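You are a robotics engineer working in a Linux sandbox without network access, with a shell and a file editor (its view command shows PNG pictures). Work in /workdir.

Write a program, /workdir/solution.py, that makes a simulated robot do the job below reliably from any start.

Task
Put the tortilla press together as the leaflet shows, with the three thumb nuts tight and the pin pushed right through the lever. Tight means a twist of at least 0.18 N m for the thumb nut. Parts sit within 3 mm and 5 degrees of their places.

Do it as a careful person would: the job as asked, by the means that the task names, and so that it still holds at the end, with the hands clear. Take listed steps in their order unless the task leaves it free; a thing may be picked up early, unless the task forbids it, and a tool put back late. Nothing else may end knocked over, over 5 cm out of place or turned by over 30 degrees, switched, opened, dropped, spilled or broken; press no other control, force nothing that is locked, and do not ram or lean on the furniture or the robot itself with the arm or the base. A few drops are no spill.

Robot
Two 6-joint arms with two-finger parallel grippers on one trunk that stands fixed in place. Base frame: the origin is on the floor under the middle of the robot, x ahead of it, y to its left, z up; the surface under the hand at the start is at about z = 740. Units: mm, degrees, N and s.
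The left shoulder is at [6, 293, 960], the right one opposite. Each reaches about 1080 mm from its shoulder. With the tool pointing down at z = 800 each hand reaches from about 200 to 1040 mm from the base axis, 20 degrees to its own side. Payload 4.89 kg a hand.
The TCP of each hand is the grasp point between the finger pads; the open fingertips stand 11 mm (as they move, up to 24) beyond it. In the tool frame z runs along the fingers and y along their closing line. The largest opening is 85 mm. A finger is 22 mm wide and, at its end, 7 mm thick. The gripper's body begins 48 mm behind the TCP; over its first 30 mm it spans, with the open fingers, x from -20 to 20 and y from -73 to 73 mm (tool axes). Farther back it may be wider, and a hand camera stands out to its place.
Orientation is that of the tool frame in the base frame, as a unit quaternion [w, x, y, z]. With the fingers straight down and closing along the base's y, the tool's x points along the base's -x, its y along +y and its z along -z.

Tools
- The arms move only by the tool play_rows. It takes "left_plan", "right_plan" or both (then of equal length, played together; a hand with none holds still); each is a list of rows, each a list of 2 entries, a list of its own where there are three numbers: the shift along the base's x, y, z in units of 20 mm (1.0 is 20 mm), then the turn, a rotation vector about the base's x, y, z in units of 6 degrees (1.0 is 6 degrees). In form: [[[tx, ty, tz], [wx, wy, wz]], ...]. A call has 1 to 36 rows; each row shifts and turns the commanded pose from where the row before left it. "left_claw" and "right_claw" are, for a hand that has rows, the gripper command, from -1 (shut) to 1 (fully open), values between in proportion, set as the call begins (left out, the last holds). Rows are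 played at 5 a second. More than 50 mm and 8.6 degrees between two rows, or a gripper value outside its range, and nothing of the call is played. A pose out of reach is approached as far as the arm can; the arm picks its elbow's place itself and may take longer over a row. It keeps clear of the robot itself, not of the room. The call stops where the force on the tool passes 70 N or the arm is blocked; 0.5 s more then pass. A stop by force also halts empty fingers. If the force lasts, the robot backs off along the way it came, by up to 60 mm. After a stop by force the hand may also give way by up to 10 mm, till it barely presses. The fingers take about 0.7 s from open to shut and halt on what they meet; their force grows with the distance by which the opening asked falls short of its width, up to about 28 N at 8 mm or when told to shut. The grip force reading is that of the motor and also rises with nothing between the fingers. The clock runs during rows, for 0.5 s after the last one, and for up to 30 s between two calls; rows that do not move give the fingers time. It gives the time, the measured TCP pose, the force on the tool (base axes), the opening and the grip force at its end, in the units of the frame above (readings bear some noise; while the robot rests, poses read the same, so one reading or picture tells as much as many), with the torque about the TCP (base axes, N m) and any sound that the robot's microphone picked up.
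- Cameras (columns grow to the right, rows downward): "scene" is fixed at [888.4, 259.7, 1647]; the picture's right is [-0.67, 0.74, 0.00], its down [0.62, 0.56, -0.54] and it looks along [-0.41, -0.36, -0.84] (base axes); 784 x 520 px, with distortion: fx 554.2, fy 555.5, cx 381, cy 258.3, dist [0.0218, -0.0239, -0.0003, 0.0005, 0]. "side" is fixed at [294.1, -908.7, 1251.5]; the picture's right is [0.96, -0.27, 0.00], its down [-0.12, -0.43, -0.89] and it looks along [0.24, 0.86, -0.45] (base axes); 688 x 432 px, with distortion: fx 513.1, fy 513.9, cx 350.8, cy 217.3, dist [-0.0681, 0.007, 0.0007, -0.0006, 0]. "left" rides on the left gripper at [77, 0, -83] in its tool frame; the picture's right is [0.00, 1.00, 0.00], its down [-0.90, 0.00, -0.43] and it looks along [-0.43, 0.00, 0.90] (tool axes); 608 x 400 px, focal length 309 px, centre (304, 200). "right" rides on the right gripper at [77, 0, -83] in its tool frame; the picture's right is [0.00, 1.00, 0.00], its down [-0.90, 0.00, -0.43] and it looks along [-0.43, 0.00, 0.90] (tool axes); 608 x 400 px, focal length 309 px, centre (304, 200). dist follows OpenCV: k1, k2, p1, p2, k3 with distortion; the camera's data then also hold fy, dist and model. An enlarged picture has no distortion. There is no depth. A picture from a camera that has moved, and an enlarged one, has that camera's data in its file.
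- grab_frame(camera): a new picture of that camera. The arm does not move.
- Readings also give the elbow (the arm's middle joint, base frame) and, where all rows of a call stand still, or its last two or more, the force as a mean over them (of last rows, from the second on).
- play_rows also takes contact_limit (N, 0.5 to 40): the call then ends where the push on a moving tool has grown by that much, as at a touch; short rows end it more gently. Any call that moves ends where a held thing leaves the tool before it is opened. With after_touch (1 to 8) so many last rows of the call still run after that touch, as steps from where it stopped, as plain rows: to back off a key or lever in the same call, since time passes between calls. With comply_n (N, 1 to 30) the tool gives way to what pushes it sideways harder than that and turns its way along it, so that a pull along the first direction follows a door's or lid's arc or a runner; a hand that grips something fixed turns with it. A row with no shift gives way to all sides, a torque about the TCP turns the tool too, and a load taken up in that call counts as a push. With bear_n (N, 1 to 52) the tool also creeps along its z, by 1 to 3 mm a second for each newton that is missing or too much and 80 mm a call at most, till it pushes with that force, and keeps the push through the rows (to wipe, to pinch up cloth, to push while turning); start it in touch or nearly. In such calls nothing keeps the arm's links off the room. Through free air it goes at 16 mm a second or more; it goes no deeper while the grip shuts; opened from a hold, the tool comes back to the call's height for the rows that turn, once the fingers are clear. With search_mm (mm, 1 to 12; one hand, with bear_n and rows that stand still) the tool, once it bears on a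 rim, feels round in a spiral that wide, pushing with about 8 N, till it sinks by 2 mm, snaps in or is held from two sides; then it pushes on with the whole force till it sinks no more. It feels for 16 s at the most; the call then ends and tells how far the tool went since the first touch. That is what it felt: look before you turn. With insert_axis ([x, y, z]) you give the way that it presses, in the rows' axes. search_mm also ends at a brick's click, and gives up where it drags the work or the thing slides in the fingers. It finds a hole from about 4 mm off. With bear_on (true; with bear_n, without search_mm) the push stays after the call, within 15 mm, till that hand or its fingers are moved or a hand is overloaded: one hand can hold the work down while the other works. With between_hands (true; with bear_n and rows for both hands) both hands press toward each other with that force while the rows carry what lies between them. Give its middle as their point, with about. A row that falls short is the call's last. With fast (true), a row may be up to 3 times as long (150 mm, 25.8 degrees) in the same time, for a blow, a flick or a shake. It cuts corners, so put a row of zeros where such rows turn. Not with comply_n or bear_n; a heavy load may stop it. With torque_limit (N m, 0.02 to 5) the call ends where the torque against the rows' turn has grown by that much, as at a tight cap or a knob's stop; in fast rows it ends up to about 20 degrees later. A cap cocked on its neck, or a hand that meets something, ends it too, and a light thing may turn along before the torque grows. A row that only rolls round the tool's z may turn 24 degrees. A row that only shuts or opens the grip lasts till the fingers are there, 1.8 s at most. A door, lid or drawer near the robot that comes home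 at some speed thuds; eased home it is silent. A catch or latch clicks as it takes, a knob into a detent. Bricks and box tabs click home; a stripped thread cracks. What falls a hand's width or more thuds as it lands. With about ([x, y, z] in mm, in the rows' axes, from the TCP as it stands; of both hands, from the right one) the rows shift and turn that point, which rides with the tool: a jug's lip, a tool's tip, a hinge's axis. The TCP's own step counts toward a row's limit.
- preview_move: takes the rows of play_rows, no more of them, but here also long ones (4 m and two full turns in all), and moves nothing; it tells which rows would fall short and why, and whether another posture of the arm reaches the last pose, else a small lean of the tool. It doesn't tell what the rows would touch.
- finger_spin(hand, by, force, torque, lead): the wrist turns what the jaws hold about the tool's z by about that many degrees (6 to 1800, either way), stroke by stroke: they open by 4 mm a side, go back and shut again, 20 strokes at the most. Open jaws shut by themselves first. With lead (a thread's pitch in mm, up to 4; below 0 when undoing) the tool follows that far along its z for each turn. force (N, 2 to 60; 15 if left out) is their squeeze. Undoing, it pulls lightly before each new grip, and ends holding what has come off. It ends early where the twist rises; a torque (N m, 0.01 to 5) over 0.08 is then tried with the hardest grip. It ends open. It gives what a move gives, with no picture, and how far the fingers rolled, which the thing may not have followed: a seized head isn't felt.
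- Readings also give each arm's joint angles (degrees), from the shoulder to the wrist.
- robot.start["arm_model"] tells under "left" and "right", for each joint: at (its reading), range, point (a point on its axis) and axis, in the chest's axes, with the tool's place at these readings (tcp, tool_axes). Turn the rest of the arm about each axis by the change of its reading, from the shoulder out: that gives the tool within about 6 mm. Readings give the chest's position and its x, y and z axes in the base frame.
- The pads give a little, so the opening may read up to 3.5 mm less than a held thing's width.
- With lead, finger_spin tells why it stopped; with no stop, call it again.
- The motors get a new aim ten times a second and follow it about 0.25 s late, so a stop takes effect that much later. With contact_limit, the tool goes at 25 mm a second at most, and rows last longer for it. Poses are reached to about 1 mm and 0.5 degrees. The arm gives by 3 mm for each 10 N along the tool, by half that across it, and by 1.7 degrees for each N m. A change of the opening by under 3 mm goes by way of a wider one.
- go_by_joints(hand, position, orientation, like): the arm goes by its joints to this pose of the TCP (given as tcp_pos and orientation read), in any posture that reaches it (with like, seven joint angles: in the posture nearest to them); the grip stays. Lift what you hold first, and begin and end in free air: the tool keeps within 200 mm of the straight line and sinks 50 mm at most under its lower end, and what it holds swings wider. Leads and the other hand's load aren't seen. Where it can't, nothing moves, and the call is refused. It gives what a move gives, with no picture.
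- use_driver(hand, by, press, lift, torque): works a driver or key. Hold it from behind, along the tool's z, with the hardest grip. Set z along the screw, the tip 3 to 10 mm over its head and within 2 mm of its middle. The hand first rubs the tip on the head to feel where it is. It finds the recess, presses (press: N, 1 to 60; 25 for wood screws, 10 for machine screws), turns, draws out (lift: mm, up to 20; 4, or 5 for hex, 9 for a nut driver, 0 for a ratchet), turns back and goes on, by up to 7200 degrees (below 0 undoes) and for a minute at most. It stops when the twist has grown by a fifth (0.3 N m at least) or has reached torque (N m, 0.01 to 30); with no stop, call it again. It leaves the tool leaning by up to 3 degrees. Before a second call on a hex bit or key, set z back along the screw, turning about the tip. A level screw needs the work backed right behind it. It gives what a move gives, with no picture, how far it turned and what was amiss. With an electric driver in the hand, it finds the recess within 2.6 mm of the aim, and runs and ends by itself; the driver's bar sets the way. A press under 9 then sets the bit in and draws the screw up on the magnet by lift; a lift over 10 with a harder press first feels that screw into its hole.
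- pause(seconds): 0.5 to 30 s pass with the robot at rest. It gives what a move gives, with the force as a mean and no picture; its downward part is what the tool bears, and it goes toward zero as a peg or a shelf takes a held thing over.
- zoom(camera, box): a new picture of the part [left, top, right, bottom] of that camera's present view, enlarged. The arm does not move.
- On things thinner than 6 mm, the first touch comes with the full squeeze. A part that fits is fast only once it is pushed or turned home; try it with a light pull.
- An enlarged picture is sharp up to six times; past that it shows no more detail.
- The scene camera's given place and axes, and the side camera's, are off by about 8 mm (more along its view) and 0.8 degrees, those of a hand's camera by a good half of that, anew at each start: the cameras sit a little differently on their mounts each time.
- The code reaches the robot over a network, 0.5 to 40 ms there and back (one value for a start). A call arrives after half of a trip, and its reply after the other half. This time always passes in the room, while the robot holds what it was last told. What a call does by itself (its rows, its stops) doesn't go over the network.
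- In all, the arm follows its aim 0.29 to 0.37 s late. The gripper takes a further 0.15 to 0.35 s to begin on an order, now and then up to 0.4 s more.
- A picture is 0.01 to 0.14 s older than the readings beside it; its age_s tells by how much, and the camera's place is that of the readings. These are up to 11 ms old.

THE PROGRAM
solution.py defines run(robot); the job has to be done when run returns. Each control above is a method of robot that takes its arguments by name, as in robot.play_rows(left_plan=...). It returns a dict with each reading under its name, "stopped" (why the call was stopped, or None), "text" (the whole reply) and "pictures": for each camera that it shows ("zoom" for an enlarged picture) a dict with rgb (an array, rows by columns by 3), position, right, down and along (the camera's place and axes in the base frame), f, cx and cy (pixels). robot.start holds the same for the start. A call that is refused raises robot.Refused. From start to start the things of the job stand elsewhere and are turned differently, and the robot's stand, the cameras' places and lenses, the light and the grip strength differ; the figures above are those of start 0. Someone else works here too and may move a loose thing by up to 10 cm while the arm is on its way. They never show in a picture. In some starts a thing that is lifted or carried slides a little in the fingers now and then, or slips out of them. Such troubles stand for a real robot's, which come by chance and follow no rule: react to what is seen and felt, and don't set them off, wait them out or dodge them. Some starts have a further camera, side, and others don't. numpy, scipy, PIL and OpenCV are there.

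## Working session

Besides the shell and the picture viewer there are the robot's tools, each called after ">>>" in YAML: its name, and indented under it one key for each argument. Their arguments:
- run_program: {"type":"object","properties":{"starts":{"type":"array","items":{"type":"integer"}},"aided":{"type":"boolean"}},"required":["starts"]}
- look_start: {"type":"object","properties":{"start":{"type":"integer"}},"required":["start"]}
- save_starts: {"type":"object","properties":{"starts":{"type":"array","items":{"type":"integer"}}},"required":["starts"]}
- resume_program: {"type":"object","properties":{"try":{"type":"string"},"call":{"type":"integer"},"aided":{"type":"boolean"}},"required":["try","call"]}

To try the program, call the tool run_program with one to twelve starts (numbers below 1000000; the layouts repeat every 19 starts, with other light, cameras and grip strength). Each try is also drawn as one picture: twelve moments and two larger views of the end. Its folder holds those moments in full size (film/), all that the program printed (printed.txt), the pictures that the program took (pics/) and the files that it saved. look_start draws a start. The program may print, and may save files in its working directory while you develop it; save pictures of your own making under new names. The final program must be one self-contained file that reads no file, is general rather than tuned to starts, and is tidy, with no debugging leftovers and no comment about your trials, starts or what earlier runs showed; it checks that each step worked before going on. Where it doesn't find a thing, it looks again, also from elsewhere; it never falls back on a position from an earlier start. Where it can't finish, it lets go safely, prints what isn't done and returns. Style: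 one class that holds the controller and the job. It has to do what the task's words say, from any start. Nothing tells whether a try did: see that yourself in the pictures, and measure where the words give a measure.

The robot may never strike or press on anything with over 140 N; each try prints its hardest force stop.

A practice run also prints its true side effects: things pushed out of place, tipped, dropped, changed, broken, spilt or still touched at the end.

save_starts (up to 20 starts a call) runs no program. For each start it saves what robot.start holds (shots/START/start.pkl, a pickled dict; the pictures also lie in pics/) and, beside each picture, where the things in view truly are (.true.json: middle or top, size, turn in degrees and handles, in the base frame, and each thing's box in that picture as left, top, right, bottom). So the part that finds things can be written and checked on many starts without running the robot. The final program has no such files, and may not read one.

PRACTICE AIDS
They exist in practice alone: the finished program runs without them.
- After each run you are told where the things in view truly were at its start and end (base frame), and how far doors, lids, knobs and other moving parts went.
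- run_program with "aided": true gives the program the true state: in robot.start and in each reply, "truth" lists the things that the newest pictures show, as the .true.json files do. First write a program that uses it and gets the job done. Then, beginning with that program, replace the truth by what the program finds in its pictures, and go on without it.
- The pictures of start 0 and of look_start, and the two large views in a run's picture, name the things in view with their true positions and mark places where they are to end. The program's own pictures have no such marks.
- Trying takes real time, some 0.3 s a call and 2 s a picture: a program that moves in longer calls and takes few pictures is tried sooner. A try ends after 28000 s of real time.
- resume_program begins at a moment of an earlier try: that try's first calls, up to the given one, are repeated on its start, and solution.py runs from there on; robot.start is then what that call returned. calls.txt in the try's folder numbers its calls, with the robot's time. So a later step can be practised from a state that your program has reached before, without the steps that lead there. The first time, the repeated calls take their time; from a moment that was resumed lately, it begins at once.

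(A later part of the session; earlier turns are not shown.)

```bash
cd /workdir && cat src/a_geom.py src/b_models.py
```

```text
import functools
import itertools
from types import SimpleNamespace

import cv2
import numpy as np
from scipy.spatial.transform import Rotation

X, Y, Z = np.eye(3)


# ---------------------------------------------------------------- poses (4 x 4, mm)

def unit(v):
    return v / np.maximum(np.linalg.norm(v, axis=-1, keepdims=True), 1e-9)


def shift(*v):
    pose = np.eye(4)
    pose[:3, 3] = np.hstack(v)
    return pose


def turn(axis, degrees=1.0):
    pose = np.eye(4)
    pose[:3, :3] = Rotation.from_rotvec(np.multiply(axis, degrees), degrees=True).as_matrix()
    return pose


def turns(axis, count):
    return [turn(axis, 360 * k / count) for k in range(count)]


def frame(x, y, z, origin):
    pose = np.eye(4)
    pose[:3] = np.column_stack([x, y, z, origin])
    return pose


def inv(pose):
    return np.linalg.inv(pose)


def carry(pose, points):
    return np.asarray(points, float) @ pose[:3, :3].T + pose[:3, 3]


def turn_between(a, b):
    """The rotation vector, in degrees and base axes, that turns pose a into pose b."""
    return Rotation.from_matrix(b[:3, :3] @ a[:3, :3].T).as_rotvec(degrees=True)


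def nudge(pose, twist, centre):
    """The pose shifted by twist[:3] and turned about centre by twist[3:] degrees."""
    return shift(centre + twist[:3]) @ turn(twist[3:]) @ shift(-centre) @ pose


def turn_onto(a, b):
    """The least turn that lays the direction a along b."""
    return frame(*Rotation.align_vectors([b], [a])[0].as_matrix().T, np.zeros(3))


def heading(v):
    return np.degrees(np.arctan2(v[1], v[0]))


def wrap(degrees):
    return (degrees + 180.0) % 360.0 - 180.0


def lean(v):
    """The angle of unit vectors from straight up."""
    return np.degrees(np.arccos(np.clip(v[..., 2], -1, 1)))


# ---------------------------------------------------------------- shapes

def prism(outline, axis, low, high, paint):
    """A convex outline in the two other coordinates, drawn out along one coordinate axis."""
    outline = np.asarray(outline, float)
    ends = [np.insert(outline, axis, at, axis=1) for at in (low, high)]
    corners = np.vstack(ends)
    nexts = [np.roll(end, -1, axis=0) for end in ends]
    sides = unit(np.cross(nexts[0] - ends[0], np.eye(3)[axis]))
    sides *= np.sign(np.sum(sides * (ends[0] - corners.mean(0)), axis=1))[:, None]
    normals = np.vstack([sides, -np.eye(3)[axis], np.eye(3)[axis]])
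    edges = [*zip(ends[0], nexts[0]), *zip(ends[1], nexts[1]), *zip(*ends)]
    return SimpleNamespace(corners=corners, normals=normals, offsets=(corners @ normals.T).max(0),
                           edges=edges, paint=paint, round=None)


def box(xs, ys, zs, paint):
    return prism([(xs[0], ys[0]), (xs[1], ys[0]), (xs[1], ys[1]), (xs[0], ys[1])], 2, *zs, paint)


def rod(axis, at, low, high, radii, paint, rims=()):
    """A cylinder or cone along a coordinate axis; rims lists the ends (0, 1) that show an edge."""
    radii = np.broadcast_to(np.asarray(radii, float), 2)
    along = np.eye(3)[axis]
    centres = np.array([np.insert(np.asarray(at, float), axis, v) for v in (low, high)])
    angles = np.arange(12) * np.pi / 6
    spokes = np.insert(np.column_stack([np.cos(angles), np.sin(angles)]), axis, 0, axis=1)
    corners = np.vstack([c + r * spokes for c, r in zip(centres, radii)])
    normals = np.vstack([unit(spokes + along * (radii[0] - radii[1]) / (high - low)), -along, along])
    offsets = (corners @ normals.T).max(0)
    offsets[:12] -= 0.05 * radii.max()
    edges = [e for end in rims for e in ring(axis, at, (low, high)[end], radii[end])]
    return SimpleNamespace(corners=corners, normals=normals, offsets=offsets, edges=edges,
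                           paint=paint, round=(centres, radii))


def ring(axis, at, level, radius):
    count = 16 if radius < 6 else 32
    angles = np.arange(count + 1) * 2 * np.pi / count
    flat = np.add(at, radius / np.cos(np.pi / count) * np.column_stack([np.cos(angles), np.sin(angles)]))
    points = np.insert(flat, axis, level, axis=1)
    return list(zip(points[:-1], points[1:]))


def depth_in(solids, points):
    """How deep each point lies in the solids; below zero, about how far it is from them."""
    return np.max([(s.offsets - points @ s.normals.T).min(-1) for s in solids], axis=0)


def shape(solids, holes=(), spacing=2.5, **traits):
    """A thing's model: its solids, and points with directions on every edge that can show.

    Its traits: mark, its telling paint; same, the turns that leave it as it is; twins, those that
    nearly do; ups, the ways up in which it can rest; perches, the heights over the table at which it
    may lie; grips, each a point, a closing line, a width, and how far beyond it the fingertips may go.
    """
    points, tangents, line = [], [], []
    edges = [e for s in solids for e in s.edges]
    for k, (a, b) in enumerate([*edges, *itertools.chain(*holes)]):
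        length = np.linalg.norm(b - a)
        count = max(1, int(length / (spacing * max(1, length / 100))))
        on_edge = a + (b - a) * (np.arange(count)[:, None] + 0.5) / count
        tangent = (b - a) / length
        if k < len(edges) and length > 3:
            u = unit(np.cross(tangent, [0.31, 0.53, 0.79]))
            angles = (np.arange(48) + 0.37) * np.pi / 24
            around = 0.4 * (np.outer(np.cos(angles), u) + np.outer(np.sin(angles), np.cross(tangent, u)))
            filled = (depth_in(solids, on_edge[:, None] + around) > 0).mean(1)
            on_edge = on_edge[(np.abs(filled - 0.5) > 0.03) & (filled < 0.9)]
        points.extend(on_edge)
        tangents.extend([tangent] * len(on_edge))
        line.extend([k] * len(on_edge))
    corners = np.vstack([s.corners for s in solids])
    points = np.reshape(points, (-1, 3))
    traits = {"same": [np.eye(4)], "twins": [], "ups": [Z], "perches": (0, 8), "grips": [], **traits}
    return SimpleNamespace(solids=solids, points=points, tangents=np.reshape(tangents, (-1, 3)),
                           line=np.array(line, int), corners=corners, outline=np.vstack([corners, points]),
                           middle=(corners.min(0) + corners.max(0)) / 2, size=np.ptp(corners, axis=0).max(), **traits)


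def hidden(solids, eye, points):
    """Whether a solid stands between the eye and each point."""
    result = np.zeros(len(points), bool)
    for s in solids:
        room = s.offsets - 0.15 - s.normals @ eye
        rate = (points - eye) @ s.normals.T
        at = room / np.where(np.abs(rate) < 1e-9, 1e-9, rate)
        enter = np.where(rate <= -1e-9, at, 0).max(1)
        leave = np.where(rate > -1e-9, at, 1).min(1)
        result |= enter < np.minimum(leave, 1)
    return result


def visible_edges(model, eye):
    """Points and directions of the edges and round outlines that an eye in the part's frame sees."""
    points, tangents, line = [model.points], [model.tangents], [model.line]
    for k, s in enumerate(model.solids):
        if s.round is not None:
            (a, b), radii = s.round
            side = unit(np.cross(b - a, eye - a))
            count = max(2, int(np.linalg.norm(b - a) / 2))
            share = (np.arange(count)[:, None] + 0.5) / count
            for sign in (-1, 1):
                p, q = a + sign * radii[0] * side, b + sign * radii[1] * side
                points.append(p + (q - p) * share)
                tangents.append(np.tile(unit(q - p), (count, 1)))
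                line.append(np.full(count, 1000 + 2 * k + (sign > 0)))
    points, tangents, line = np.vstack(points), np.vstack(tangents), np.concatenate(line)
    seen = ~hidden(model.solids, eye, points)
    return points[seen], tangents[seen], line[seen]


# ---------------------------------------------------------------- the parts
# The press's frame: x runs from the fork to the hinge, z up, the origin under the base's middle.

def base_shape():
    solids = [box((-132.4, 132.4), (-85, 85), (0, 25), "dark"),
              prism([(76.5, 25), (86.7, 25), (86.7, 38.3), (84.2, 40.8), (76.5, 40.8)], 1, -55, 55, "dark"),
              box((86.7, 96), (-55, 55), (25, 30.5), "dark"),
              prism([(96, 25), (131.4, 25), (131.4, 40.8), (98.5, 40.8), (96, 38.3)], 1, -55, 55, "dark"),
              rod(2, (114.5, 0), 40.8, 66.2, 2.95, "steel", [1])]
    for side in (-1, 1):
        solids += [rod(2, (114.5, 34.1 * side), 40.8, 47, 3, "steel"),
                   rod(2, (-111, 60.2 * side), 25, 49.7, 2.95, "steel", [1])]
    return shape(solids, mark="dark", perches=(0,))


def plate_shape():
    ridge = [(-59.3, 18.5), (59.3, 18.5), (59.3, 37.6), (23.9, 52.6), (-23.9, 52.6), (-59.3, 37.6)]
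    ear = [(75.5, 0), (108.2, 0), (112.2, 4), (112.2, 14.5), (108.2, 18.5), (75.5, 18.5)]
    return shape([box((-75, 75.5), (-75.6, 75.6), (0, 18.5), "light"), prism(ridge, 0, -2.3, 27.5, "dark"),
                  prism(ear, 1, -75.6, -56.6, "light"), prism(ear, 1, 56.6, 75.6, "light"),
                  rod(1, (103.2, 10), -56.6, 56.6, 4, "steel")],
                 mark="dark", perches=(0, 8, 25), grips=[((12.6, 0, 36), X, 30, (12, 7))])


def block_shape():
    holes = [ring(2, (10.45, y), z, 3.95) for y in (-34.1, 0, 34.1) for z in (-6, 6)]
    return shape([box((-27.5, 27.5), (-48, 48), (-6, 6), "dark")], holes, mark="dark", same=turns(X, 2),
                 twins=[turn(Z, 180)], ups=[Z, Z, Z, X, Y],
                 grips=[((0, 0, 0), X, 55, (3.7, 2)), ((15, 0, 0), Z, 12, (8,)), ((-15, 0, 0), Z, 12, (8,))])


def fork_shape():
    solids = [box((-17, 17), (-76, 76), (0, 11.6), "dark"), box((-17, 17), (-24, 24), (11.6, 51.8), "dark"),
              box((-17, 17), (-24, -12), (51.8, 80), "dark"), box((-17, 17), (12, 24), (51.8, 80), "dark")]
    holes = [ring(2, (0, y), z, 4) for y in (-60.3, 60.3) for z in (0, 11.6)]
    holes += [ring(1, (0, 64.3), y, 4.7) for y in (-24, -12, 12, 24)]
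    return shape(solids, holes, mark="dark", same=turns(Z, 2), ups=[Z, Z, X, unit(X + Z), unit(4 * Y - 3 * Z), -Z],
                 grips=[((0, 0, 54), Y, 48, (8, 3)), ((0, 0, 38), X, 34, (10, 4))])


def lever_shape():
    solids = [box((-123, 59), (-10.9, 10.9), (-10.9, 10.9), "light"), rod(0, (0, 0), 59, 72, 8.1, "red"),
              rod(0, (0, 0), 72, 104, (8.1, 10.7), "red"), rod(0, (0, 0), 104, 116, 10.7, "red"),
              rod(0, (0, 0), 116, 123.5, (10.7, 5), "red", [1])]
    holes = [ring(1, (-112, 0), y, 4.8) for y in (-10.9, 10.9)]
    return shape(solids, holes, mark="red", same=turns(X, 2), twins=[turn(X, 90)], ups=[Z, Y],
                 grips=[((x, 0, 0), way, 22, (7, 4)) for x in (-5, 25, -35) for way in (Y, Z)])


def pin_shape():
    return shape([rod(0, (0, 0), -19.5, 0, 9.4, "black", [0, 1]), rod(0, (0, 0), 0, 51.7, 4, "steel"),
                  rod(0, (0, 0), 51.7, 58.4, (4, 1.9), "steel", [1])],
                 spacing=1.5, mark="black", same=turns(X, 24), ups=[Z, Z, Z, X], perches=(0, 8, 17),
                 grips=[((-13.5, 0, 0), Y, 19, (8, 6, 4))])


def nut_shape():
    angles = np.arange(49) * np.pi / 24
    outline = (13.3 + 0.55 * np.cos(12 * angles))[:, None] * np.column_stack([np.cos(angles), np.sin(angles)])
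    rims = [np.insert(outline, 2, z, axis=1) for z in (-3.5, 8.5)]
    return shape([rod(2, (0, 0), -3.5, 8.5, 13.6, "brass"), rod(2, (0, 0), -8.5, -3.5, 8, "brass", [0])],
                 [list(zip(rim, rim[1:])) for rim in rims] + [ring(2, (0, 0), z, 3.3) for z in (-8.5, 8.5)],
                 mark="brass", same=turns(Z, 12), twins=[shift(0, 0, 5) @ turn(X, 180)], ups=[Z, -Z, X],
                 grips=[((0, 0, 2.5), turn(Z, 15)[:3, 0], 27, (8, 5.5, 3, 1))])


def board_shape(width):
    return shape([box((-160, 160), (-width / 2, width / 2), (0, 8), "pale")], mark="pale", same=turns(Z, 2), perches=(0,))


NUTS = ("first nut", "second nut", "third nut")
LOOSE = ("plate", "lever", "fork", "block", *NUTS, "pin")
BOARDS = ("wide board", "narrow board")
PARTS = {"base": base_shape(), "plate": plate_shape(), "block": block_shape(), "fork": fork_shape(),
         "lever": lever_shape(), "pin": pin_shape(), **dict.fromkeys(NUTS, nut_shape()),
         "wide board": board_shape(230), "narrow board": board_shape(210),
         "pin's rest": shape([box((3, 45), (-9, 9), (-20, -4.5), "pale")]),
         "leaflet": shape([prism([(0, 0), (40, 0), (136, 265), (135, 265)], 1, -210, 210, "grey")], mark="grey")}


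# ---------------------------------------------------------------- the hand

CAMERA = frame(Y, unit(np.array([-0.9027, 0, -0.4303])), unit(np.array([-0.4303, 0, 0.9027])), (77, 0, -83))
DOWN = turn(Y, 180)


def tip_reach(gap):
    """How far the fingertips stand beyond the TCP at this opening."""
    return np.sqrt(57.5 ** 2 - (gap / 2 - 5.7) ** 2) - 33


@functools.cache
def hand_shape(gap):
    """The gripper, its camera and the wrist in the tool's frame, at an opening in whole mm."""
    pad, tip = gap / 2, tip_reach(gap)
    out, back = 64 + 0.09 * gap, -63 - 0.3 * gap
    solids = [box((-20, 20), (-42, 42), (-100, -48), "black"), box((-40, 40), (-40, 40), (-200, -100), "black"),
              box((-56, -29), (-18, 18), (-124, -83), "black")]
    for outline, width in (([(pad, tip), (pad + 7.5, tip), (pad + 7.5, tip - 7), (pad, tip - 7)], 11),
                           ([(pad, tip - 6), (pad + 13.5, tip - 6), (pad + 13.5, tip - 39), (pad, tip - 39)], 11),
                           ([(pad, tip - 37), (pad + 14, tip - 37), (pad + 32, tip - 46), (out, back),
                             (out - 4, back - 8), (8, -90)], 14),
                           ([(pad, tip - 42), (pad + 14, tip - 42), (20, -80), (7, -85)], 18)):
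        solids += [prism(np.multiply(outline, (side, 1)), 0, -width, width, "black") for side in (-1, 1)]
    seen = list(solids)
    solids += [box((40, 102), (-16, 16), (-126, -82), "black"), box((-62, 62), (-62, 62), (-310, -190), "black")]
    return shape(solids, spacing=4, in_view=seen)
```

```bash
cd /workdir && cat src/c_edges.py src/d_search.py
```

```text
# ---------------------------------------------------------------- pictures

def make_view(picture, mount=np.eye(4)):
    """A picture with its camera's pose; mount corrects the camera's place on the hand."""
    axes = Rotation.from_matrix(np.column_stack([picture[k] for k in ("right", "down", "along")]))
    told = frame(*axes.as_matrix().T, picture["position"])
    return SimpleNamespace(rgb=cv2.GaussianBlur(picture["rgb"].astype(np.float32), (0, 0), 0.7), told=told,
                           pose=told @ mount, f=picture["f"], centre=np.array([picture["cx"], picture["cy"]]) - 0.5,
                           blockers=[])


def project(view, points):
    local = (points - view.pose[:3, 3]) @ view.pose[:3, :3]
    return view.f * local[..., :2] / np.maximum(local[..., 2:], 1.0) + view.centre


def sample(image, pixels):
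    flat = pixels.reshape(len(pixels), -1, 2).astype(np.float32)
    values = cv2.remap(image, flat, None, cv2.INTER_LINEAR, borderMode=cv2.BORDER_REPLICATE)
    return values.reshape(pixels.shape[:-1] + image.shape[2:])


def inside(view, pixels, margin=0):
    return np.all((pixels >= margin) & (pixels <= np.array(view.rgb.shape[1::-1]) - 1 - margin), axis=-1)


def match_edges(model, pose, view, reach, others=()):
    """Seeks the picture's edge across each visible model edge, up to reach mm away.

    Gives the model points, the way across each edge, the miss along it in mm, and a weight.
    """
    eye = view.pose[:3, 3]
    points, tangents, line = visible_edges(model, carry(inv(pose), eye))
    points, tangents = carry(pose, points), tangents @ pose[:3, :3].T
    keep = inside(view, project(view, points), 3) & ((points - eye) @ view.pose[:3, 2] > 20)
    keep &= np.abs(np.sum(tangents * unit(points - eye), axis=1)) < 0.97
    for solids, at in [*view.blockers, *others]:
        back = inv(at)
        keep[keep] = ~hidden(solids, carry(back, eye), carry(back, points[keep]))
    points, tangents, line = points[keep], tangents[keep], line[keep]
    if len(points) < 6:
        return None
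    across = unit(np.cross(points - eye, tangents))
    pixels = project(view, points)
    along = unit(project(view, points + tangents) - pixels)
    normal = along[:, ::-1] * [-1, 1]
    scale = np.sum((project(view, points + across) - pixels) * normal, axis=1)
    normal, scale = normal * np.sign(scale)[:, None], np.abs(scale)
    half = int(np.ceil(max(2.0, reach * np.median(scale))))
    steps = np.arange(-half - 2, half + 3)
    spots = (pixels[:, None, None] + steps[:, None, None] * normal[:, None, None]
             + np.array([-1.5, 0, 1.5])[:, None] * along[:, None, None])
    colours = sample(view.rgb, spots).mean(2)
    slope = np.linalg.norm(colours[:, 2:] - colours[:, :-2], axis=2)
    contrast = slope / (np.linalg.norm(colours[:, 1:-1], axis=2) + 40)
    peak = (slope[:, 1:-1] >= slope[:, :-2]) & (slope[:, 1:-1] > slope[:, 2:])
    merit = peak * np.tanh(contrast[:, 1:-1] / 0.12) * np.exp(-1.2 * (steps[2:-2] / half) ** 2)
    best, rows = merit.argmax(1), np.arange(len(points))
    left, top, right = (slope[rows, best + k] for k in range(3))
    offset = steps[best + 2] + np.clip(0.5 * (right - left) / np.maximum(2 * top - left - right, 1e-6), -0.5, 0.5)
    weight = peak[rows, best] * np.clip((contrast[rows, best + 1] - 0.015) / 0.06, 0, 1)
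    return SimpleNamespace(points=points, across=across, miss=offset / scale, weight=weight, scale=scale, line=line)


def edge_equations(match, centre, reach):
    """The normal equations for a twist about centre that brings the model onto the matched edges."""
    rows = np.hstack([match.across, np.radians(np.cross(match.points - centre, match.across))])
    spread = 0.12 + 0.4 / match.scale
    weight = match.weight / spread ** 2 / (1 + (match.miss / np.maximum(0.3 * reach, spread)) ** 2) ** 2
    weight /= np.maximum(1, np.bincount(match.line)[match.line] / 8) ** 0.5
    return rows.T @ (rows * weight[:, None]), rows.T @ (weight * match.miss)


def stiffness(spreads, axes=np.eye(3)):
    """How firmly a pose is believed, from its spreads along (mm) and about (degrees) these axes."""
    both = np.kron(np.eye(2), axes)
    return both @ np.diag(1 / np.square(spreads, dtype=float)) @ both.T


def twist_between(a, b, point):
    """The twist about a point of the part that leads from its pose a to its pose b."""
    return np.r_[carry(b, point) - carry(a, point), turn_between(a, b)]


def fit(model, guess, views, reaches, belief, others=(), start=None):
    """Draws the model onto the pictures' edges, seeking them less far away in each round."""
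    pose = guess if start is None else start
    for reach in reaches:
        centre = carry(pose, model.middle)
        left, right = belief.copy(), belief @ twist_between(pose, guess, model.middle)
        for view in views:
            match = match_edges(model, pose, view, reach, others)
            if match:
                terms = edge_equations(match, centre, reach)
                left, right = left + terms[0], right + terms[1]
        pose = nudge(pose, np.linalg.solve(left, right), centre)
    return pose


def support(model, pose, views, others=()):
    """The share of the model's visible edges that the pictures bear out."""
    matches = [m for m in (match_edges(model, pose, view, 2.0, others) for view in views) if m]
    good = sum(np.sum(m.weight * np.exp(-0.5 * (m.miss / (0.35 + 0.5 / m.scale)) ** 2)) for m in matches)
    return good / (sum(len(m.miss) for m in matches) + 10)

# ---------------------------------------------------------------- finding parts

PAINTS = ("dark", "light", "pale", "red", "brass", "black", "grey")
EDGE_SPOTS, FACE_SPOTS = 48, 32


def grey_cast(rgb):
    """The colour that grey things take in this picture, against green."""
    colours = rgb[::4, ::4].reshape(-1, 3).astype(float)
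    colours = colours[(colours.min(1) > 50) & (colours.max(1) < 245)]
    ratios, cast = np.log(colours / colours[:, 1:2]), np.zeros(3)
    for width in (0.15, 0.12, 0.1, 0.08, 0.06, 0.05, 0.05, 0.04, 0.04):
        weight = np.exp(-0.5 * np.sum((ratios - cast) ** 2, axis=1) / width ** 2)
        cast = weight @ ratios / (weight.sum() + 1e-9)
    return np.exp(cast)


def band(values, low, high, soft):
    return np.clip(np.minimum(values - low, high - values) / soft + 0.5, 0, 1)


def paint_maps(rgb, cast):
    """For each paint, how well each pixel's colour suits it."""
    hue, sat, value = cv2.split(cv2.cvtColor((rgb / cast / 255).astype(np.float32), cv2.COLOR_RGB2HSV))
    hue = wrap(hue)
    glare = band(rgb[..., 1], 232, 300, 20)
    maps = {"dark": band(hue, 5, 24, 5) * band(sat, 0.24, 2, 0.12),
            "light": band(hue, 22, 38 + 12 * band(rgb[..., 0], 240, 300, 20), 5) * band(sat, 0.22, 2, 0.1),
            "pale": np.maximum(band(hue, 34, 70, 5) * band(sat, 0.12, 0.58, 0.08), glare),
            "red": band(hue, -20, 6, 5) * band(sat, 0.45, 2, 0.15),
            "brass": np.maximum(band(hue, 31, 75, 5) * band(sat + 0.012 * np.maximum(hue - 45, 0), 0.64, 2, 0.12),
                                0.5 * glare),
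            "black": band(value, -1, 0.28, 0.14) * band(sat * value, -1, 0.06, 0.04),
            "grey": band(sat, -1, 0.14, 0.08) * band(value, 0.15, 2, 0.1)}
    return np.dstack([maps[paint] for paint in PAINTS]).astype(np.float32)


def edge_distances(rgb):
    """For each of eight directions, each pixel's distance from an edge that runs that way."""
    light = np.log(rgb + 25)
    dx, dy = (cv2.Sobel(light, cv2.CV_32F, *order) * 250 for order in ((1, 0), (0, 1)))
    edges = cv2.Canny(dx.astype(np.int16), dy.astype(np.int16), 45, 80, L2gradient=True) > 0
    doubled = np.arctan2(2 * (dx * dy).sum(2), (dx * dx - dy * dy).sum(2))
    layers = [~(edges & (np.cos(doubled - k * np.pi / 4) < -0.7)) for k in range(8)]
    return np.dstack([cv2.distanceTransform(layer.astype(np.uint8), cv2.DIST_L2, 3) for layer in layers])


def silhouette(view, solids, pose, grow=0):
    mask = np.zeros(view.rgb.shape[:2], np.uint8)
    for solid in solids:
        corners = carry(pose, solid.corners)
        if ((corners - view.pose[:3, 3]) @ view.pose[:3, 2]).min() > 5:
            cv2.fillConvexPoly(mask, cv2.convexHull(project(view, corners).round().astype(np.int32)), 1)
    return cv2.dilate(mask, np.ones((2 * grow + 1,) * 2, np.uint8)) > 0


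def study(view):
    """Adds to a view what the search reads: paints, edges, and where the fingers leave it free."""
    if not hasattr(view, "paints"):
        view.paints, view.edges = paint_maps(view.rgb, view.cast), edge_distances(view.rgb).clip(0, 99)
        view.free = ~silhouette(view, *view.blockers[0], 3)
        view.free[[0, -1]] = view.free[:, [0, -1]] = False
    return view


@functools.cache
def aspects(name):
    """For each side from which a part can be seen: spots on its edges, next to them, and on its faces."""
    model, chance = PARTS[name], np.random.default_rng(0)
    inner, paints = [], []
    solids = [s for s in model.solids if s.paint in PAINTS]
    for s in solids:
        low, high = s.corners.min(0), s.corners.max(0)
        points = chance.uniform(low, high, (int(np.sort(high - low)[1:].prod() / 25) + 30, 3))
        points = points[depth_in([s], points) > min(2, 0.2 * (high - low).min())]
        inner.extend(points)
        paints.extend([PAINTS.index(s.paint)] * len(points))
    order = np.concatenate([chance.permutation(np.flatnonzero(np.equal(paints, p)))[:120] for p in set(paints)])
    inner, paints = np.array(inner)[order], np.array(paints)[order]
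    spots = np.zeros((7, 7, 7, 2 * EDGE_SPOTS + FACE_SPOTS, 3), np.float32)
    wanted = np.zeros((7, 7, 7, FACE_SPOTS), int)
    for side in itertools.product(range(-3, 4), repeat=3):
        if 2.1 < np.linalg.norm(side) < 3.9:
            eye = model.middle + 350 * unit(np.array(side, float))
            points, tangents, _ = visible_edges(model, eye)
            edge = np.linspace(0, len(points) - 1, EDGE_SPOTS).astype(int)
            seen = np.ones(len(inner), bool)
            for p in set(paints):
                seen[paints == p] = ~hidden([s for s in solids if s.paint != PAINTS[p]], eye, inner[paints == p])
            face = np.flatnonzero(seen)[np.linspace(0, seen.sum() - 1, FACE_SPOTS).astype(int)]
            spots[side] = np.vstack([points[edge], points[edge] + tangents[edge], inner[face]])
            wanted[side] = paints[face]
    return spots, wanted, inner[paints == PAINTS.index(model.mark)]


def look_up(view, pixels):
    """The rows and columns of these pixels, held within the picture."""
    height, width = view.free.shape
    return (np.clip(pixels[..., 1] + 0.5, 0, height - 1).astype(int),
            np.clip(pixels[..., 0] + 0.5, 0, width - 1).astype(int))


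def likeness(name, poses, views, slack):
    """How well each of many poses explains the views' edges, to within slack mm, and their colours."""
    if len(poses) > 1000:
        return np.concatenate([likeness(name, poses[k:k + 1000], views, slack) for k in range(0, len(poses), 1000)])
    spots, wanted, _ = aspects(name)
    sums, counts = np.zeros((2, len(poses))), np.zeros((2, len(poses)))
    for view in views:
        local = (inv(view.pose) @ poses).astype(np.float32)
        middles = local[:, :3, :3] @ PARTS[name].middle + local[:, :3, 3]
        near = inside(view, project(view, carry(view.pose, middles)), -60) & (middles[:, 2] > 40)
        local, middles = local[near], middles[near]
        sides = tuple(np.round(-3 * unit(np.einsum("nji,nj->ni", local[:, :3, :3], middles))).astype(int).T)
        points = spots[sides] @ local[:, :3, :3].transpose(0, 2, 1) + local[:, None, :3, 3]
        pixels = points[..., :2] * (view.f / np.maximum(points[..., 2:], 1)) + view.centre.astype(np.float32)
        edge, ahead, face = np.split(pixels, [EDGE_SPOTS, 2 * EDGE_SPOTS], axis=1)
        way = np.round(np.arctan2(*(ahead - edge).T[::-1]).T * 8 / np.pi).astype(int) % 8
        edge, face = look_up(view, edge), look_up(view, face)
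        fits = 1 / (1 + (view.edges[*edge, way] / (0.8 + slack * view.f / middles[:, 2:])) ** 2)
        for k, (values, free) in enumerate(((fits, view.free[edge]), (view.paints[*face, wanted[sides]], view.free[face]))):
            sums[k, near] += (values * free).mean(1)
            counts[k, near] += free.mean(1)
    edges, colours = (sums + 0.02) / (counts + 0.1)
    return edges * (0.25 + 0.75 * colours)


def scatter(poses, point, spreads, chance, axes=np.eye(3)):
    """The poses, each shifted and turned about a point of the part by chance."""
    twists = chance.normal(size=(len(poses), 2, 3)) * np.reshape(spreads, (2, 3)) @ axes.T
    result = poses.copy()
    result[:, :3, :3] = Rotation.from_rotvec(twists[:, 1], degrees=True).as_matrix() @ poses[:, :3, :3]
    result[:, :3, 3] += twists[:, 0] + (poses[:, :3, :3] - result[:, :3, :3]) @ point
    return result


def apart(model, poses, pose):
    """How far each of the poses puts the part from where pose puts it, its symmetries allowed for."""
    probes = np.hstack([model.middle + np.diag(np.ptp(model.corners, axis=0)) / 2 * s for s in (-1, 1)]).reshape(-1, 3)
    placed = probes @ poses[..., :3, :3].swapaxes(-1, -2) + poses[..., None, :3, 3]
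    return np.min([np.linalg.norm(placed - carry(pose @ same, probes), axis=-1).max(-1) for same in model.same], axis=0)


def best_of(model, poses, merits, count, spacing):
    """The best poses that differ from each other by more than spacing."""
    poses, chosen = poses[np.argsort(-merits)[:40 * count]], []
    while len(poses) and len(chosen) < count:
        chosen.append(poses[0])
        poses = poses[apart(model, poses, poses[0]) > spacing]
    return np.array(chosen)


def climb(name, poses, views, spreads, counts, axes=np.eye(3)):
    """Improves the best of the poses by ever finer random trials; counts tells how many go on each time."""
    model, chance = PARTS[name], np.random.default_rng(0)
    slack = float(np.clip(model.size / 30, 1.5, 5))
    poses = best_of(model, poses, likeness(name, poses, views, slack), counts[0], 2.5 * slack)
    for count, fineness in zip(counts[1:], np.geomspace(1, 0.2, len(counts) - 1)):
        for _ in range(2):
            trials = scatter(np.repeat(poses, 40, axis=0), model.middle, np.multiply(spreads, fineness), chance, axes)
            trials[::40] = poses
            merits = likeness(name, trials, views, slack * fineness).reshape(-1, 40)
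            poses = trials.reshape(-1, 40, 4, 4)[np.arange(len(poses)), merits.argmax(1)]
        poses = best_of(model, poses, merits.max(1), count, slack)
    return poses


def paint_seen(views, paint, points):
    """How well each point has this paint in the views that show it."""
    total, count = np.zeros(len(points)), np.zeros(len(points))
    for view in views:
        at = look_up(view, project(view, points))
        total += view.paints[*at, PAINTS.index(paint)] * view.free[at]
        count += view.free[at]
    return total / np.maximum(count, 1)


def resting_poses(name, places, count):
    """Poses in which the thing rests with its mark over one of the places; a part may also lean."""
    model, chance = PARTS[name], np.random.default_rng(0)
    upright = np.array([turn_onto(up, Z)[:3, :3] for up in model.ups])
    leaning = chance.normal(size=(count, 3)) * [15, 15, 0] * (chance.random((count, 1)) < 0.3) * (name in LOOSE)
    spins = Rotation.from_rotvec(np.outer(chance.uniform(-np.pi, np.pi, count), Z))
    axes = (spins * Rotation.from_rotvec(leaning, degrees=True)).as_matrix()
    axes = axes @ upright[chance.integers(len(upright), size=count)]
    marks, places = chance.choice(aspects(name)[2], count), chance.choice(places, count)
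    poses = np.tile(np.eye(4), (count, 1, 1))
    poses[:, :3, :3] = axes
    poses[:, :3, 3] = places - np.einsum("nij,nj->ni", axes, marks)
    poses[:, 2, 3] = places[:, 2] - (axes[:, 2] @ model.corners.T).min(1)
    return poses


def merit(name, pose, views, others=()):
    """How well one fitted pose is borne out, from 0 to 1."""
    return float(np.sqrt(likeness(name, pose[None], views, 0.8)[0] * support(PARTS[name], pose, views, others)))


def crowded(model, poses, others):
    """Which of the poses would put the thing's middle into the bulk of another thing."""
    middles = poses[:, :3, :3] @ model.middle + poses[:, :3, 3]
    result = np.zeros(len(poses), bool)
    for solids, at in others:
        result |= depth_in(solids, carry(inv(at), middles)) > -1.5
    return result


def best_fits(name, poses, views, others):
    """The best of these poses, fitted to the views, each with its merit, best first."""
    model = PARTS[name]
    tilt = 300 / model.size
    spreads = np.array([model.size / 30, model.size / 30, 2.5, tilt + 3, tilt + 3, tilt + 5])
    if name not in LOOSE:
        spreads[2:5] = 0.01
    poses = poses[~crowded(model, poses, others)]
    if not len(poses):
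        return []
    poses = np.array([fit(model, pose, views, (3, 2, 1.5, 1), stiffness(spreads), others)
                      for pose in climb(name, poses, views, spreads, (50, 20, 10, 6, 5))])
    fits = [(merit(name, pose, views, others), pose) for pose in poses[~crowded(model, poses, others)]]
    return sorted(fits, key=lambda found: -found[0])


def search(name, views, places, others=()):
    """The thing's likeliest poses with their merits, best first. places are points on what it may rest on."""
    model = PARTS[name]
    height = min(np.median(aspects(name)[2][:, 2]) - model.corners[:, 2].min(), 40)
    weight = paint_seen(views, model.mark, places + height * Z) ** 4 + 1e-9
    for solids, pose in others:
        weight[depth_in(solids, carry(inv(pose), places + max(height, 9) * Z)) > -4] = 1e-12
    places = np.random.default_rng(0).choice(places, 4000, p=weight / weight.sum())
    return best_fits(name, resting_poses(name, places, 6000 * len(model.ups)), views, others)


def refine(name, guess, views, spreads, others=(), axes=np.eye(3), starts=6):
    """The best fit of the part near a guess that may be off by about these spreads."""
    model, belief = PARTS[name], stiffness(spreads, axes)
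    poses = scatter(np.tile(guess, (100 * starts, 1, 1)), model.middle, spreads, np.random.default_rng(0), axes)
    poses = climb(name, poses, views, np.divide(spreads, 2), (starts, starts // 2, 2, 2), axes)
    fits = [fit(model, guess, views, (3, 2, 1.5, 1, 1), belief, others, start) for start in (guess, *poses)]
    return max(fits, key=lambda pose: merit(name, pose, views, others))


def tidy(name, pose):
    """The same pose, told with the part's top as near to up as it goes, and level if it nearly is."""
    model = PARTS[name]
    if name == "pin" and abs(pose[2, 0]) < 0.9:
        across = unit(np.cross(Z, pose[:3, 0]))
        pose = frame(pose[:3, 0], across, np.cross(pose[:3, 0], across), pose[:3, 3])
    pose = max((pose @ same for same in model.same), key=lambda other: other[2, 2])
    if np.radians(lean(pose[:3, 2])) * model.size < 2:
        middle = carry(pose, model.middle)
        pose = shift(middle) @ turn_onto(pose[:3, 2], Z) @ shift(-middle) @ pose
    return pose


def fit_mount(guess, views):
    """Fits the base and the camera's place on the hand together, from views all round the base."""
    model, pose, mount = PARTS["base"], guess, np.eye(4)
    belief = stiffness([20, 20, 5, 0.01, 0.01, 5])
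    alone = [inv(view.pose) @ refine("base", guess, [view], [7, 7, 7, 0.5, 0.5, 1]) for view in views]
    for step, reach in enumerate((1.5, 1.5, 4, 3, 3, 2, 2, 1.5, 1, 1, 1)):
        centre = carry(pose, model.middle)
        left, right = np.zeros((12, 12)), np.zeros(12)
        left[:6, :6], left[6:, 6:] = belief, stiffness([4, 4, 4, 0.6, 0.6, 0.6])
        right[:6] = belief @ twist_between(pose, guess, model.middle)
        for view, seen in zip(views, alone):
            view.pose = view.told @ mount
            at = view.pose @ seen if step < 2 else pose
            match = match_edges(model, at, view, reach)
            if match:
                axes = view.pose[:3, :3]
                camera = np.kron(np.eye(2), axes)
                camera[:3, 3:] = np.radians(np.cross(axes.T, centre - view.pose[:3, 3]).T)
                both = np.hstack([np.eye(6), -camera])
                firm, pull = edge_equations(match, centre, reach)
                left += both.T @ firm @ both
                right += both.T @ (pull + firm @ twist_between(pose, at, model.middle))
        change = np.linalg.solve(left, right)
        pose, mount = nudge(pose, change[:6], centre), mount @ shift(change[6:9]) @ turn(change[9:])
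    for view in views:
        view.pose = view.told @ mount
    return pose, mount
```

```bash
cd /workdir && cat src/e_room.py src/f_arm.py src/g_plan.py src/x_dev.py; cat mk.sh main_dev.py lg.sh
```

```text
# ---------------------------------------------------------------- the room on the table

CELL, CORNER = 3.0, np.array([180.0, -780.0])
GRID = CORNER + CELL * np.mgrid[:360, :500].transpose(1, 2, 0)


def cell(points):
    """The row and column of the grid under each point."""
    return tuple(np.clip(((points[..., :2] - CORNER) / CELL).round().astype(int), 0, np.array(GRID.shape[:2]) - 1).T)


def table_top(views, height):
    """Which cells belong to the table: the hull of the widest grey surface at its height."""
    grey = paint_seen(views, "grey", np.insert(GRID, 2, height, axis=2).reshape(-1, 3)).reshape(GRID.shape[:2])
    grey = cv2.morphologyEx((grey > 0.7).astype(np.uint8), cv2.MORPH_OPEN, np.ones((4, 4), np.uint8))
    _, labels, stats, _ = cv2.connectedComponentsWithStats(grey)
    large = np.flatnonzero(stats[1:, cv2.CC_STAT_AREA] > 0.25 * stats[1:, cv2.CC_STAT_AREA].max(initial=0)) + 1
    if not len(large):
        return np.ones(GRID.shape[:2], bool)
    hull = cv2.convexHull(cv2.findNonZero(np.isin(labels, large).astype(np.uint8)))
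    return cv2.fillConvexPoly(np.zeros_like(grey), hull, 1) > 0


def relief(things, table, margin=0):
    """The height of the topmost surface within margin mm of each cell."""
    heights = np.full(GRID.shape[:2], table, np.float32)
    for solids, pose in things:
        for s in solids:
            corners, normals = carry(pose, s.corners), s.normals @ pose[:3, :3].T
            patch = tuple(slice(a, b + 1) for a, b in zip(cell(corners.min(0)), cell(corners.max(0))))
            rise = np.where(np.abs(normals[:, 2]) < 1e-6, 1e-6, normals[:, 2])
            planes = (s.offsets + normals @ pose[:3, 3] - GRID[patch] @ normals[:, :2].T) / rise
            top, bottom = planes[..., rise > 0].min(-1), planes[..., rise < 0].max(-1)
            heights[patch] = np.where(top > bottom, np.maximum(top, heights[patch]), heights[patch])
    return cv2.dilate(heights, cv2.getStructuringElement(cv2.MORPH_ELLIPSE, (2 * round(margin / CELL) + 1,) * 2))


def clearance(points, things, table):
    """About how far the points keep from the table and the things, up to 10 mm."""
    least = min(10, points[:, 2].min() - table)
    for solids, pose in things:
        local, corners = carry(inv(pose), points), np.vstack([s.corners for s in solids])
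        near = np.all((local > corners.min(0) - least) & (local < corners.max(0) + least), axis=1)
        if least > 0 and near.any():
            least = min(least, -depth_in(solids, local[near]).max())
    return least

# ---------------------------------------------------------------- the arms

JOINTS = (0, 1, 3, 4, 5, 6)
STILL = [[0, 0, 0], [0, 0, 0]]


def arm_chain(model, chest):
    """An arm's six turning joints in the base frame, at the readings of the start."""
    pick = {key: np.array(model[key], float)[list(JOINTS)] for key in ("at", "range", "point", "axis")}
    axes = Rotation.from_matrix(np.transpose(model["tool_axes"])).as_matrix()
    return SimpleNamespace(at=pick["at"], range=pick["range"], points=carry(chest, pick["point"]),
                           axes=unit(pick["axis"] @ chest[:3, :3].T), tool=chest @ frame(*axes.T, model["tcp"]))


def forward(chain, angles):
    """The tool's pose at these joint angles, and a point on and the axis of each joint."""
    turns = Rotation.from_rotvec(chain.axes * (angles - chain.at)[:, None], degrees=True).as_matrix()
    pose, points, axes = np.eye(4), [], []
    for rotation, point, axis in zip(turns, chain.points, chain.axes):
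        points.append(carry(pose, point))
        axes.append(pose[:3, :3] @ axis)
        pose = pose @ frame(*rotation.T, point - rotation @ point)
    return pose @ chain.tool, np.array(points), np.array(axes)


def joints_for(chain, goal):
    """Joint angles, in the start's posture, that reach the goal well within their ranges; else None."""
    angles = chain.at.copy()
    spin = turn_between(chain.tool, goal)[2]
    angles[5] += spin * chain.axes[5, 2]
    for _ in range(40):
        pose, points, axes = forward(chain, angles)
        miss = twist_between(pose, goal, np.zeros(3))
        if np.abs(miss).max() < 0.05:
            angles[5] = wrap(angles[5])
            room = min((angles - chain.range[:, 0]).min(), (chain.range[:, 1] - angles).min())
            return angles if room > 6 and angles[2] > 20 and 25 < angles[4] < 155 else None
        step = np.linalg.lstsq(np.vstack([np.radians(np.cross(axes, pose[:3, 3] - points)).T, axes.T]), miss)[0]
        angles += step / max(1.0, np.abs(step).max() / 25)
    return None


def rows_along(poses, mm=45.0, degrees=8.0):
    """The rows of play_rows that lead through these poses."""
    rows = []
    for a, b in zip(poses, poses[1:]):
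        way, spin = b[:3, 3] - a[:3, 3], turn_between(a, b)
        count = int(max(1, np.ceil(np.linalg.norm(way) / mm), np.ceil(np.linalg.norm(spin) / degrees)))
        rows += [[(way / count / 20).tolist(), (spin / count / 6).tolist()]] * count
    return rows


# ---------------------------------------------------------------- the leaflet's steps, and grasps

def step(name, seat, hover, lead, probes, way=-Z, within=2.5, after_fork=False):
    """A part goes along way onto its seat in the press's frame, from hover mm off.

    lead is its point that has to meet first; it is seated when its probes are within so many mm.
    """
    return SimpleNamespace(name=name, seat=seat, hover=hover, lead=np.array(lead, float), probes=probes,
                           way=way, within=within, after_fork=after_fork)


THREAD = 5.8    # how far a nut goes down from where its thread takes, to tight
FORK_SEAT = shift(-111, 0, 25)


def nut_step(name, x, y, tight):
    return step(name, shift(x, y, tight + THREAD), 12, (0, 0, -8.5), [(0, 0, -8.5), (0, 0, 8.5)])


STEPS = [step("plate", shift(-11.85, 0, 25), 20, (103.2, 0, 10), [(103.2, 0, 10), (20, -50, 0), (20, 50, 0)]),
         step("block", shift(104.05, 0, 46.8), 30, (10.45, 0, -6), [(10.45, -34, 0), (10.45, 34, 0), (-20, 0, 0)]),
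         nut_step(NUTS[0], 114.5, 0, 61.4),
         step("fork", FORK_SEAT, 29, (0, 0, 0), [(0, -60, 0), (0, 60, 0), (0, 0, 64)]),
         nut_step(NUTS[1], -111, 60.2, 45.1),
         nut_step(NUTS[2], -111, -60.2, 45.1),
         step("lever", shift(1, 0, 88.7), 32, (-112, 0, 0), [(-112, -10, 0), (-112, 10, 0), (0, 0, 0)],
              within=2.2, after_fork=True),
         step("pin", shift(-111, -24, 89.3) @ turn(Z, 90), 63, (55, 0, 0), [(0, 0, 0), (30, 0, 0)],
              way=Y, after_fork=True)]


@functools.cache
def grasps(name):
    """Every way to grip a part: the tool's pose in the part's frame, the width, the lean that
    the hand has once the part is upright, and how little that grip is liked."""
    model, result = PARTS[name], []
    same = np.array(model.same)
    for rank, (point, closing, width, depths) in enumerate(model.grips):
        first = X if closing[2] else -Z
        for angle, flip, (shallow, depth) in itertools.product(range(0, 360, 15), (1, -1), enumerate(depths)):
            y, z = flip * closing, turn(closing, angle)[:3, :3] @ first
            tool = frame(np.cross(y, z), y, z, point + z * (depth - tip_reach(width)))
            askew = lean(-(same @ tool)[:, :3, 2]).min()
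            dislike = 0.4 * rank + 0.8 * shallow + askew / 8 + (name in ("pin", "lever") and tool[0, 0] > 0.5)
            result += [SimpleNamespace(tool=turned @ tool, width=width, askew=askew, dislike=dislike) for turned in same]
    return result


def cheapest(options, extra):
    """Of (cost, option) pairs, the option whose cost and extra(option) together are least; None if all are endless."""
    best, least = None, np.inf
    for cost, option in sorted(options, key=lambda pair: pair[0]):
        if cost >= least:
            break
        cost += extra(option)
        if cost < least:
            best, least = option, cost
    return best


def viewpoint(target, yaw, pitch, distance):
    """The tool's pose from which its camera looks at the target, pitch degrees off straight down."""
    camera = turn(Z, yaw) @ turn(Y, 25.5 - pitch) @ DOWN @ CAMERA
    camera[:3, 3] = target - distance * camera[:3, 2]
    return camera @ inv(CAMERA)

import pickle, os, time, traceback
np.set_printoptions(suppress=True, precision=2, linewidth=200)
CALLS=[0]; T0=time.process_time()
def log(*a):
    with open('log.txt','a') as f: print(f'[{CALLS[0]}]',*[round(float(x), 2) if isinstance(x, (float, np.floating)) else x for x in a],file=f)
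def show(T): return f"{T[:3,3].round(1)}{turn_between(np.eye(4), T).round(1)}"
def note(r): return [l[:160] for l in r['text'].split('\n') if l and not l.startswith(('left','right','chest','clock'))]
def overlay(view,items,k=1):
    im=np.ascontiguousarray(np.clip(view.rgb[:,:,::-1],0,255).astype(np.uint8))
    for m,T in items:
        p,t,l=visible_edges(m,carry(inv(T),view.pose[:3,3]))
        for u in project(view,carry(T,p)):
            if abs(u).max()<5000: cv2.circle(im,(int(round(u[0]*16)),int(round(u[1]*16))),12,(0,255,0),-1,cv2.LINE_AA,4)
    return im
COUNT=[0]
def save(tag,views,items):
    for v in views:
        COUNT[0]+=1; cv2.imwrite(f'ov_{COUNT[0]:03d}_c{CALLS[0]}_{tag.replace(" ","_")}.jpg',overlay(v,items))
def checkpoint(s,index):
    d={k:v for k,v in vars(s).items() if k not in('robot','reading')}; d['index']=index
    pickle.dump(d,open(f'state_{CALLS[0]}.pkl','wb'))
class Counted:
    def __init__(s,r): s.r=r; s.start=r.start; s.Refused=r.Refused
    def __getattr__(s,n):
        def f(**k):
            r=getattr(s.r,n)(**k); CALLS[0]+=1; return r
        return f
def restore(robot,run,call):
    s=PressBuilder.__new__(PressBuilder); s.robot=Counted(robot); s.reading=robot.start; CALLS[0]=call
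    vars(s).update(pickle.load(open(f'/workdir/runs/{run}/state_{call}.pkl','rb')))
    return s
cat src/[a-h]_*.py src/x_dev.py "$@" > solution.py
def run(robot):
    try: PressBuilder(Counted(robot)).run()
    except Exception: log('CRASH',traceback.format_exc()[-900:])
    log('END cpu',time.process_time()-T0)
f=$(ls -d runs/$1* | head -1); grep -v "settled" $f/log.txt | sed 's/np.float64//g; s/  */ /g' | cut -c1-${W:-200}
```

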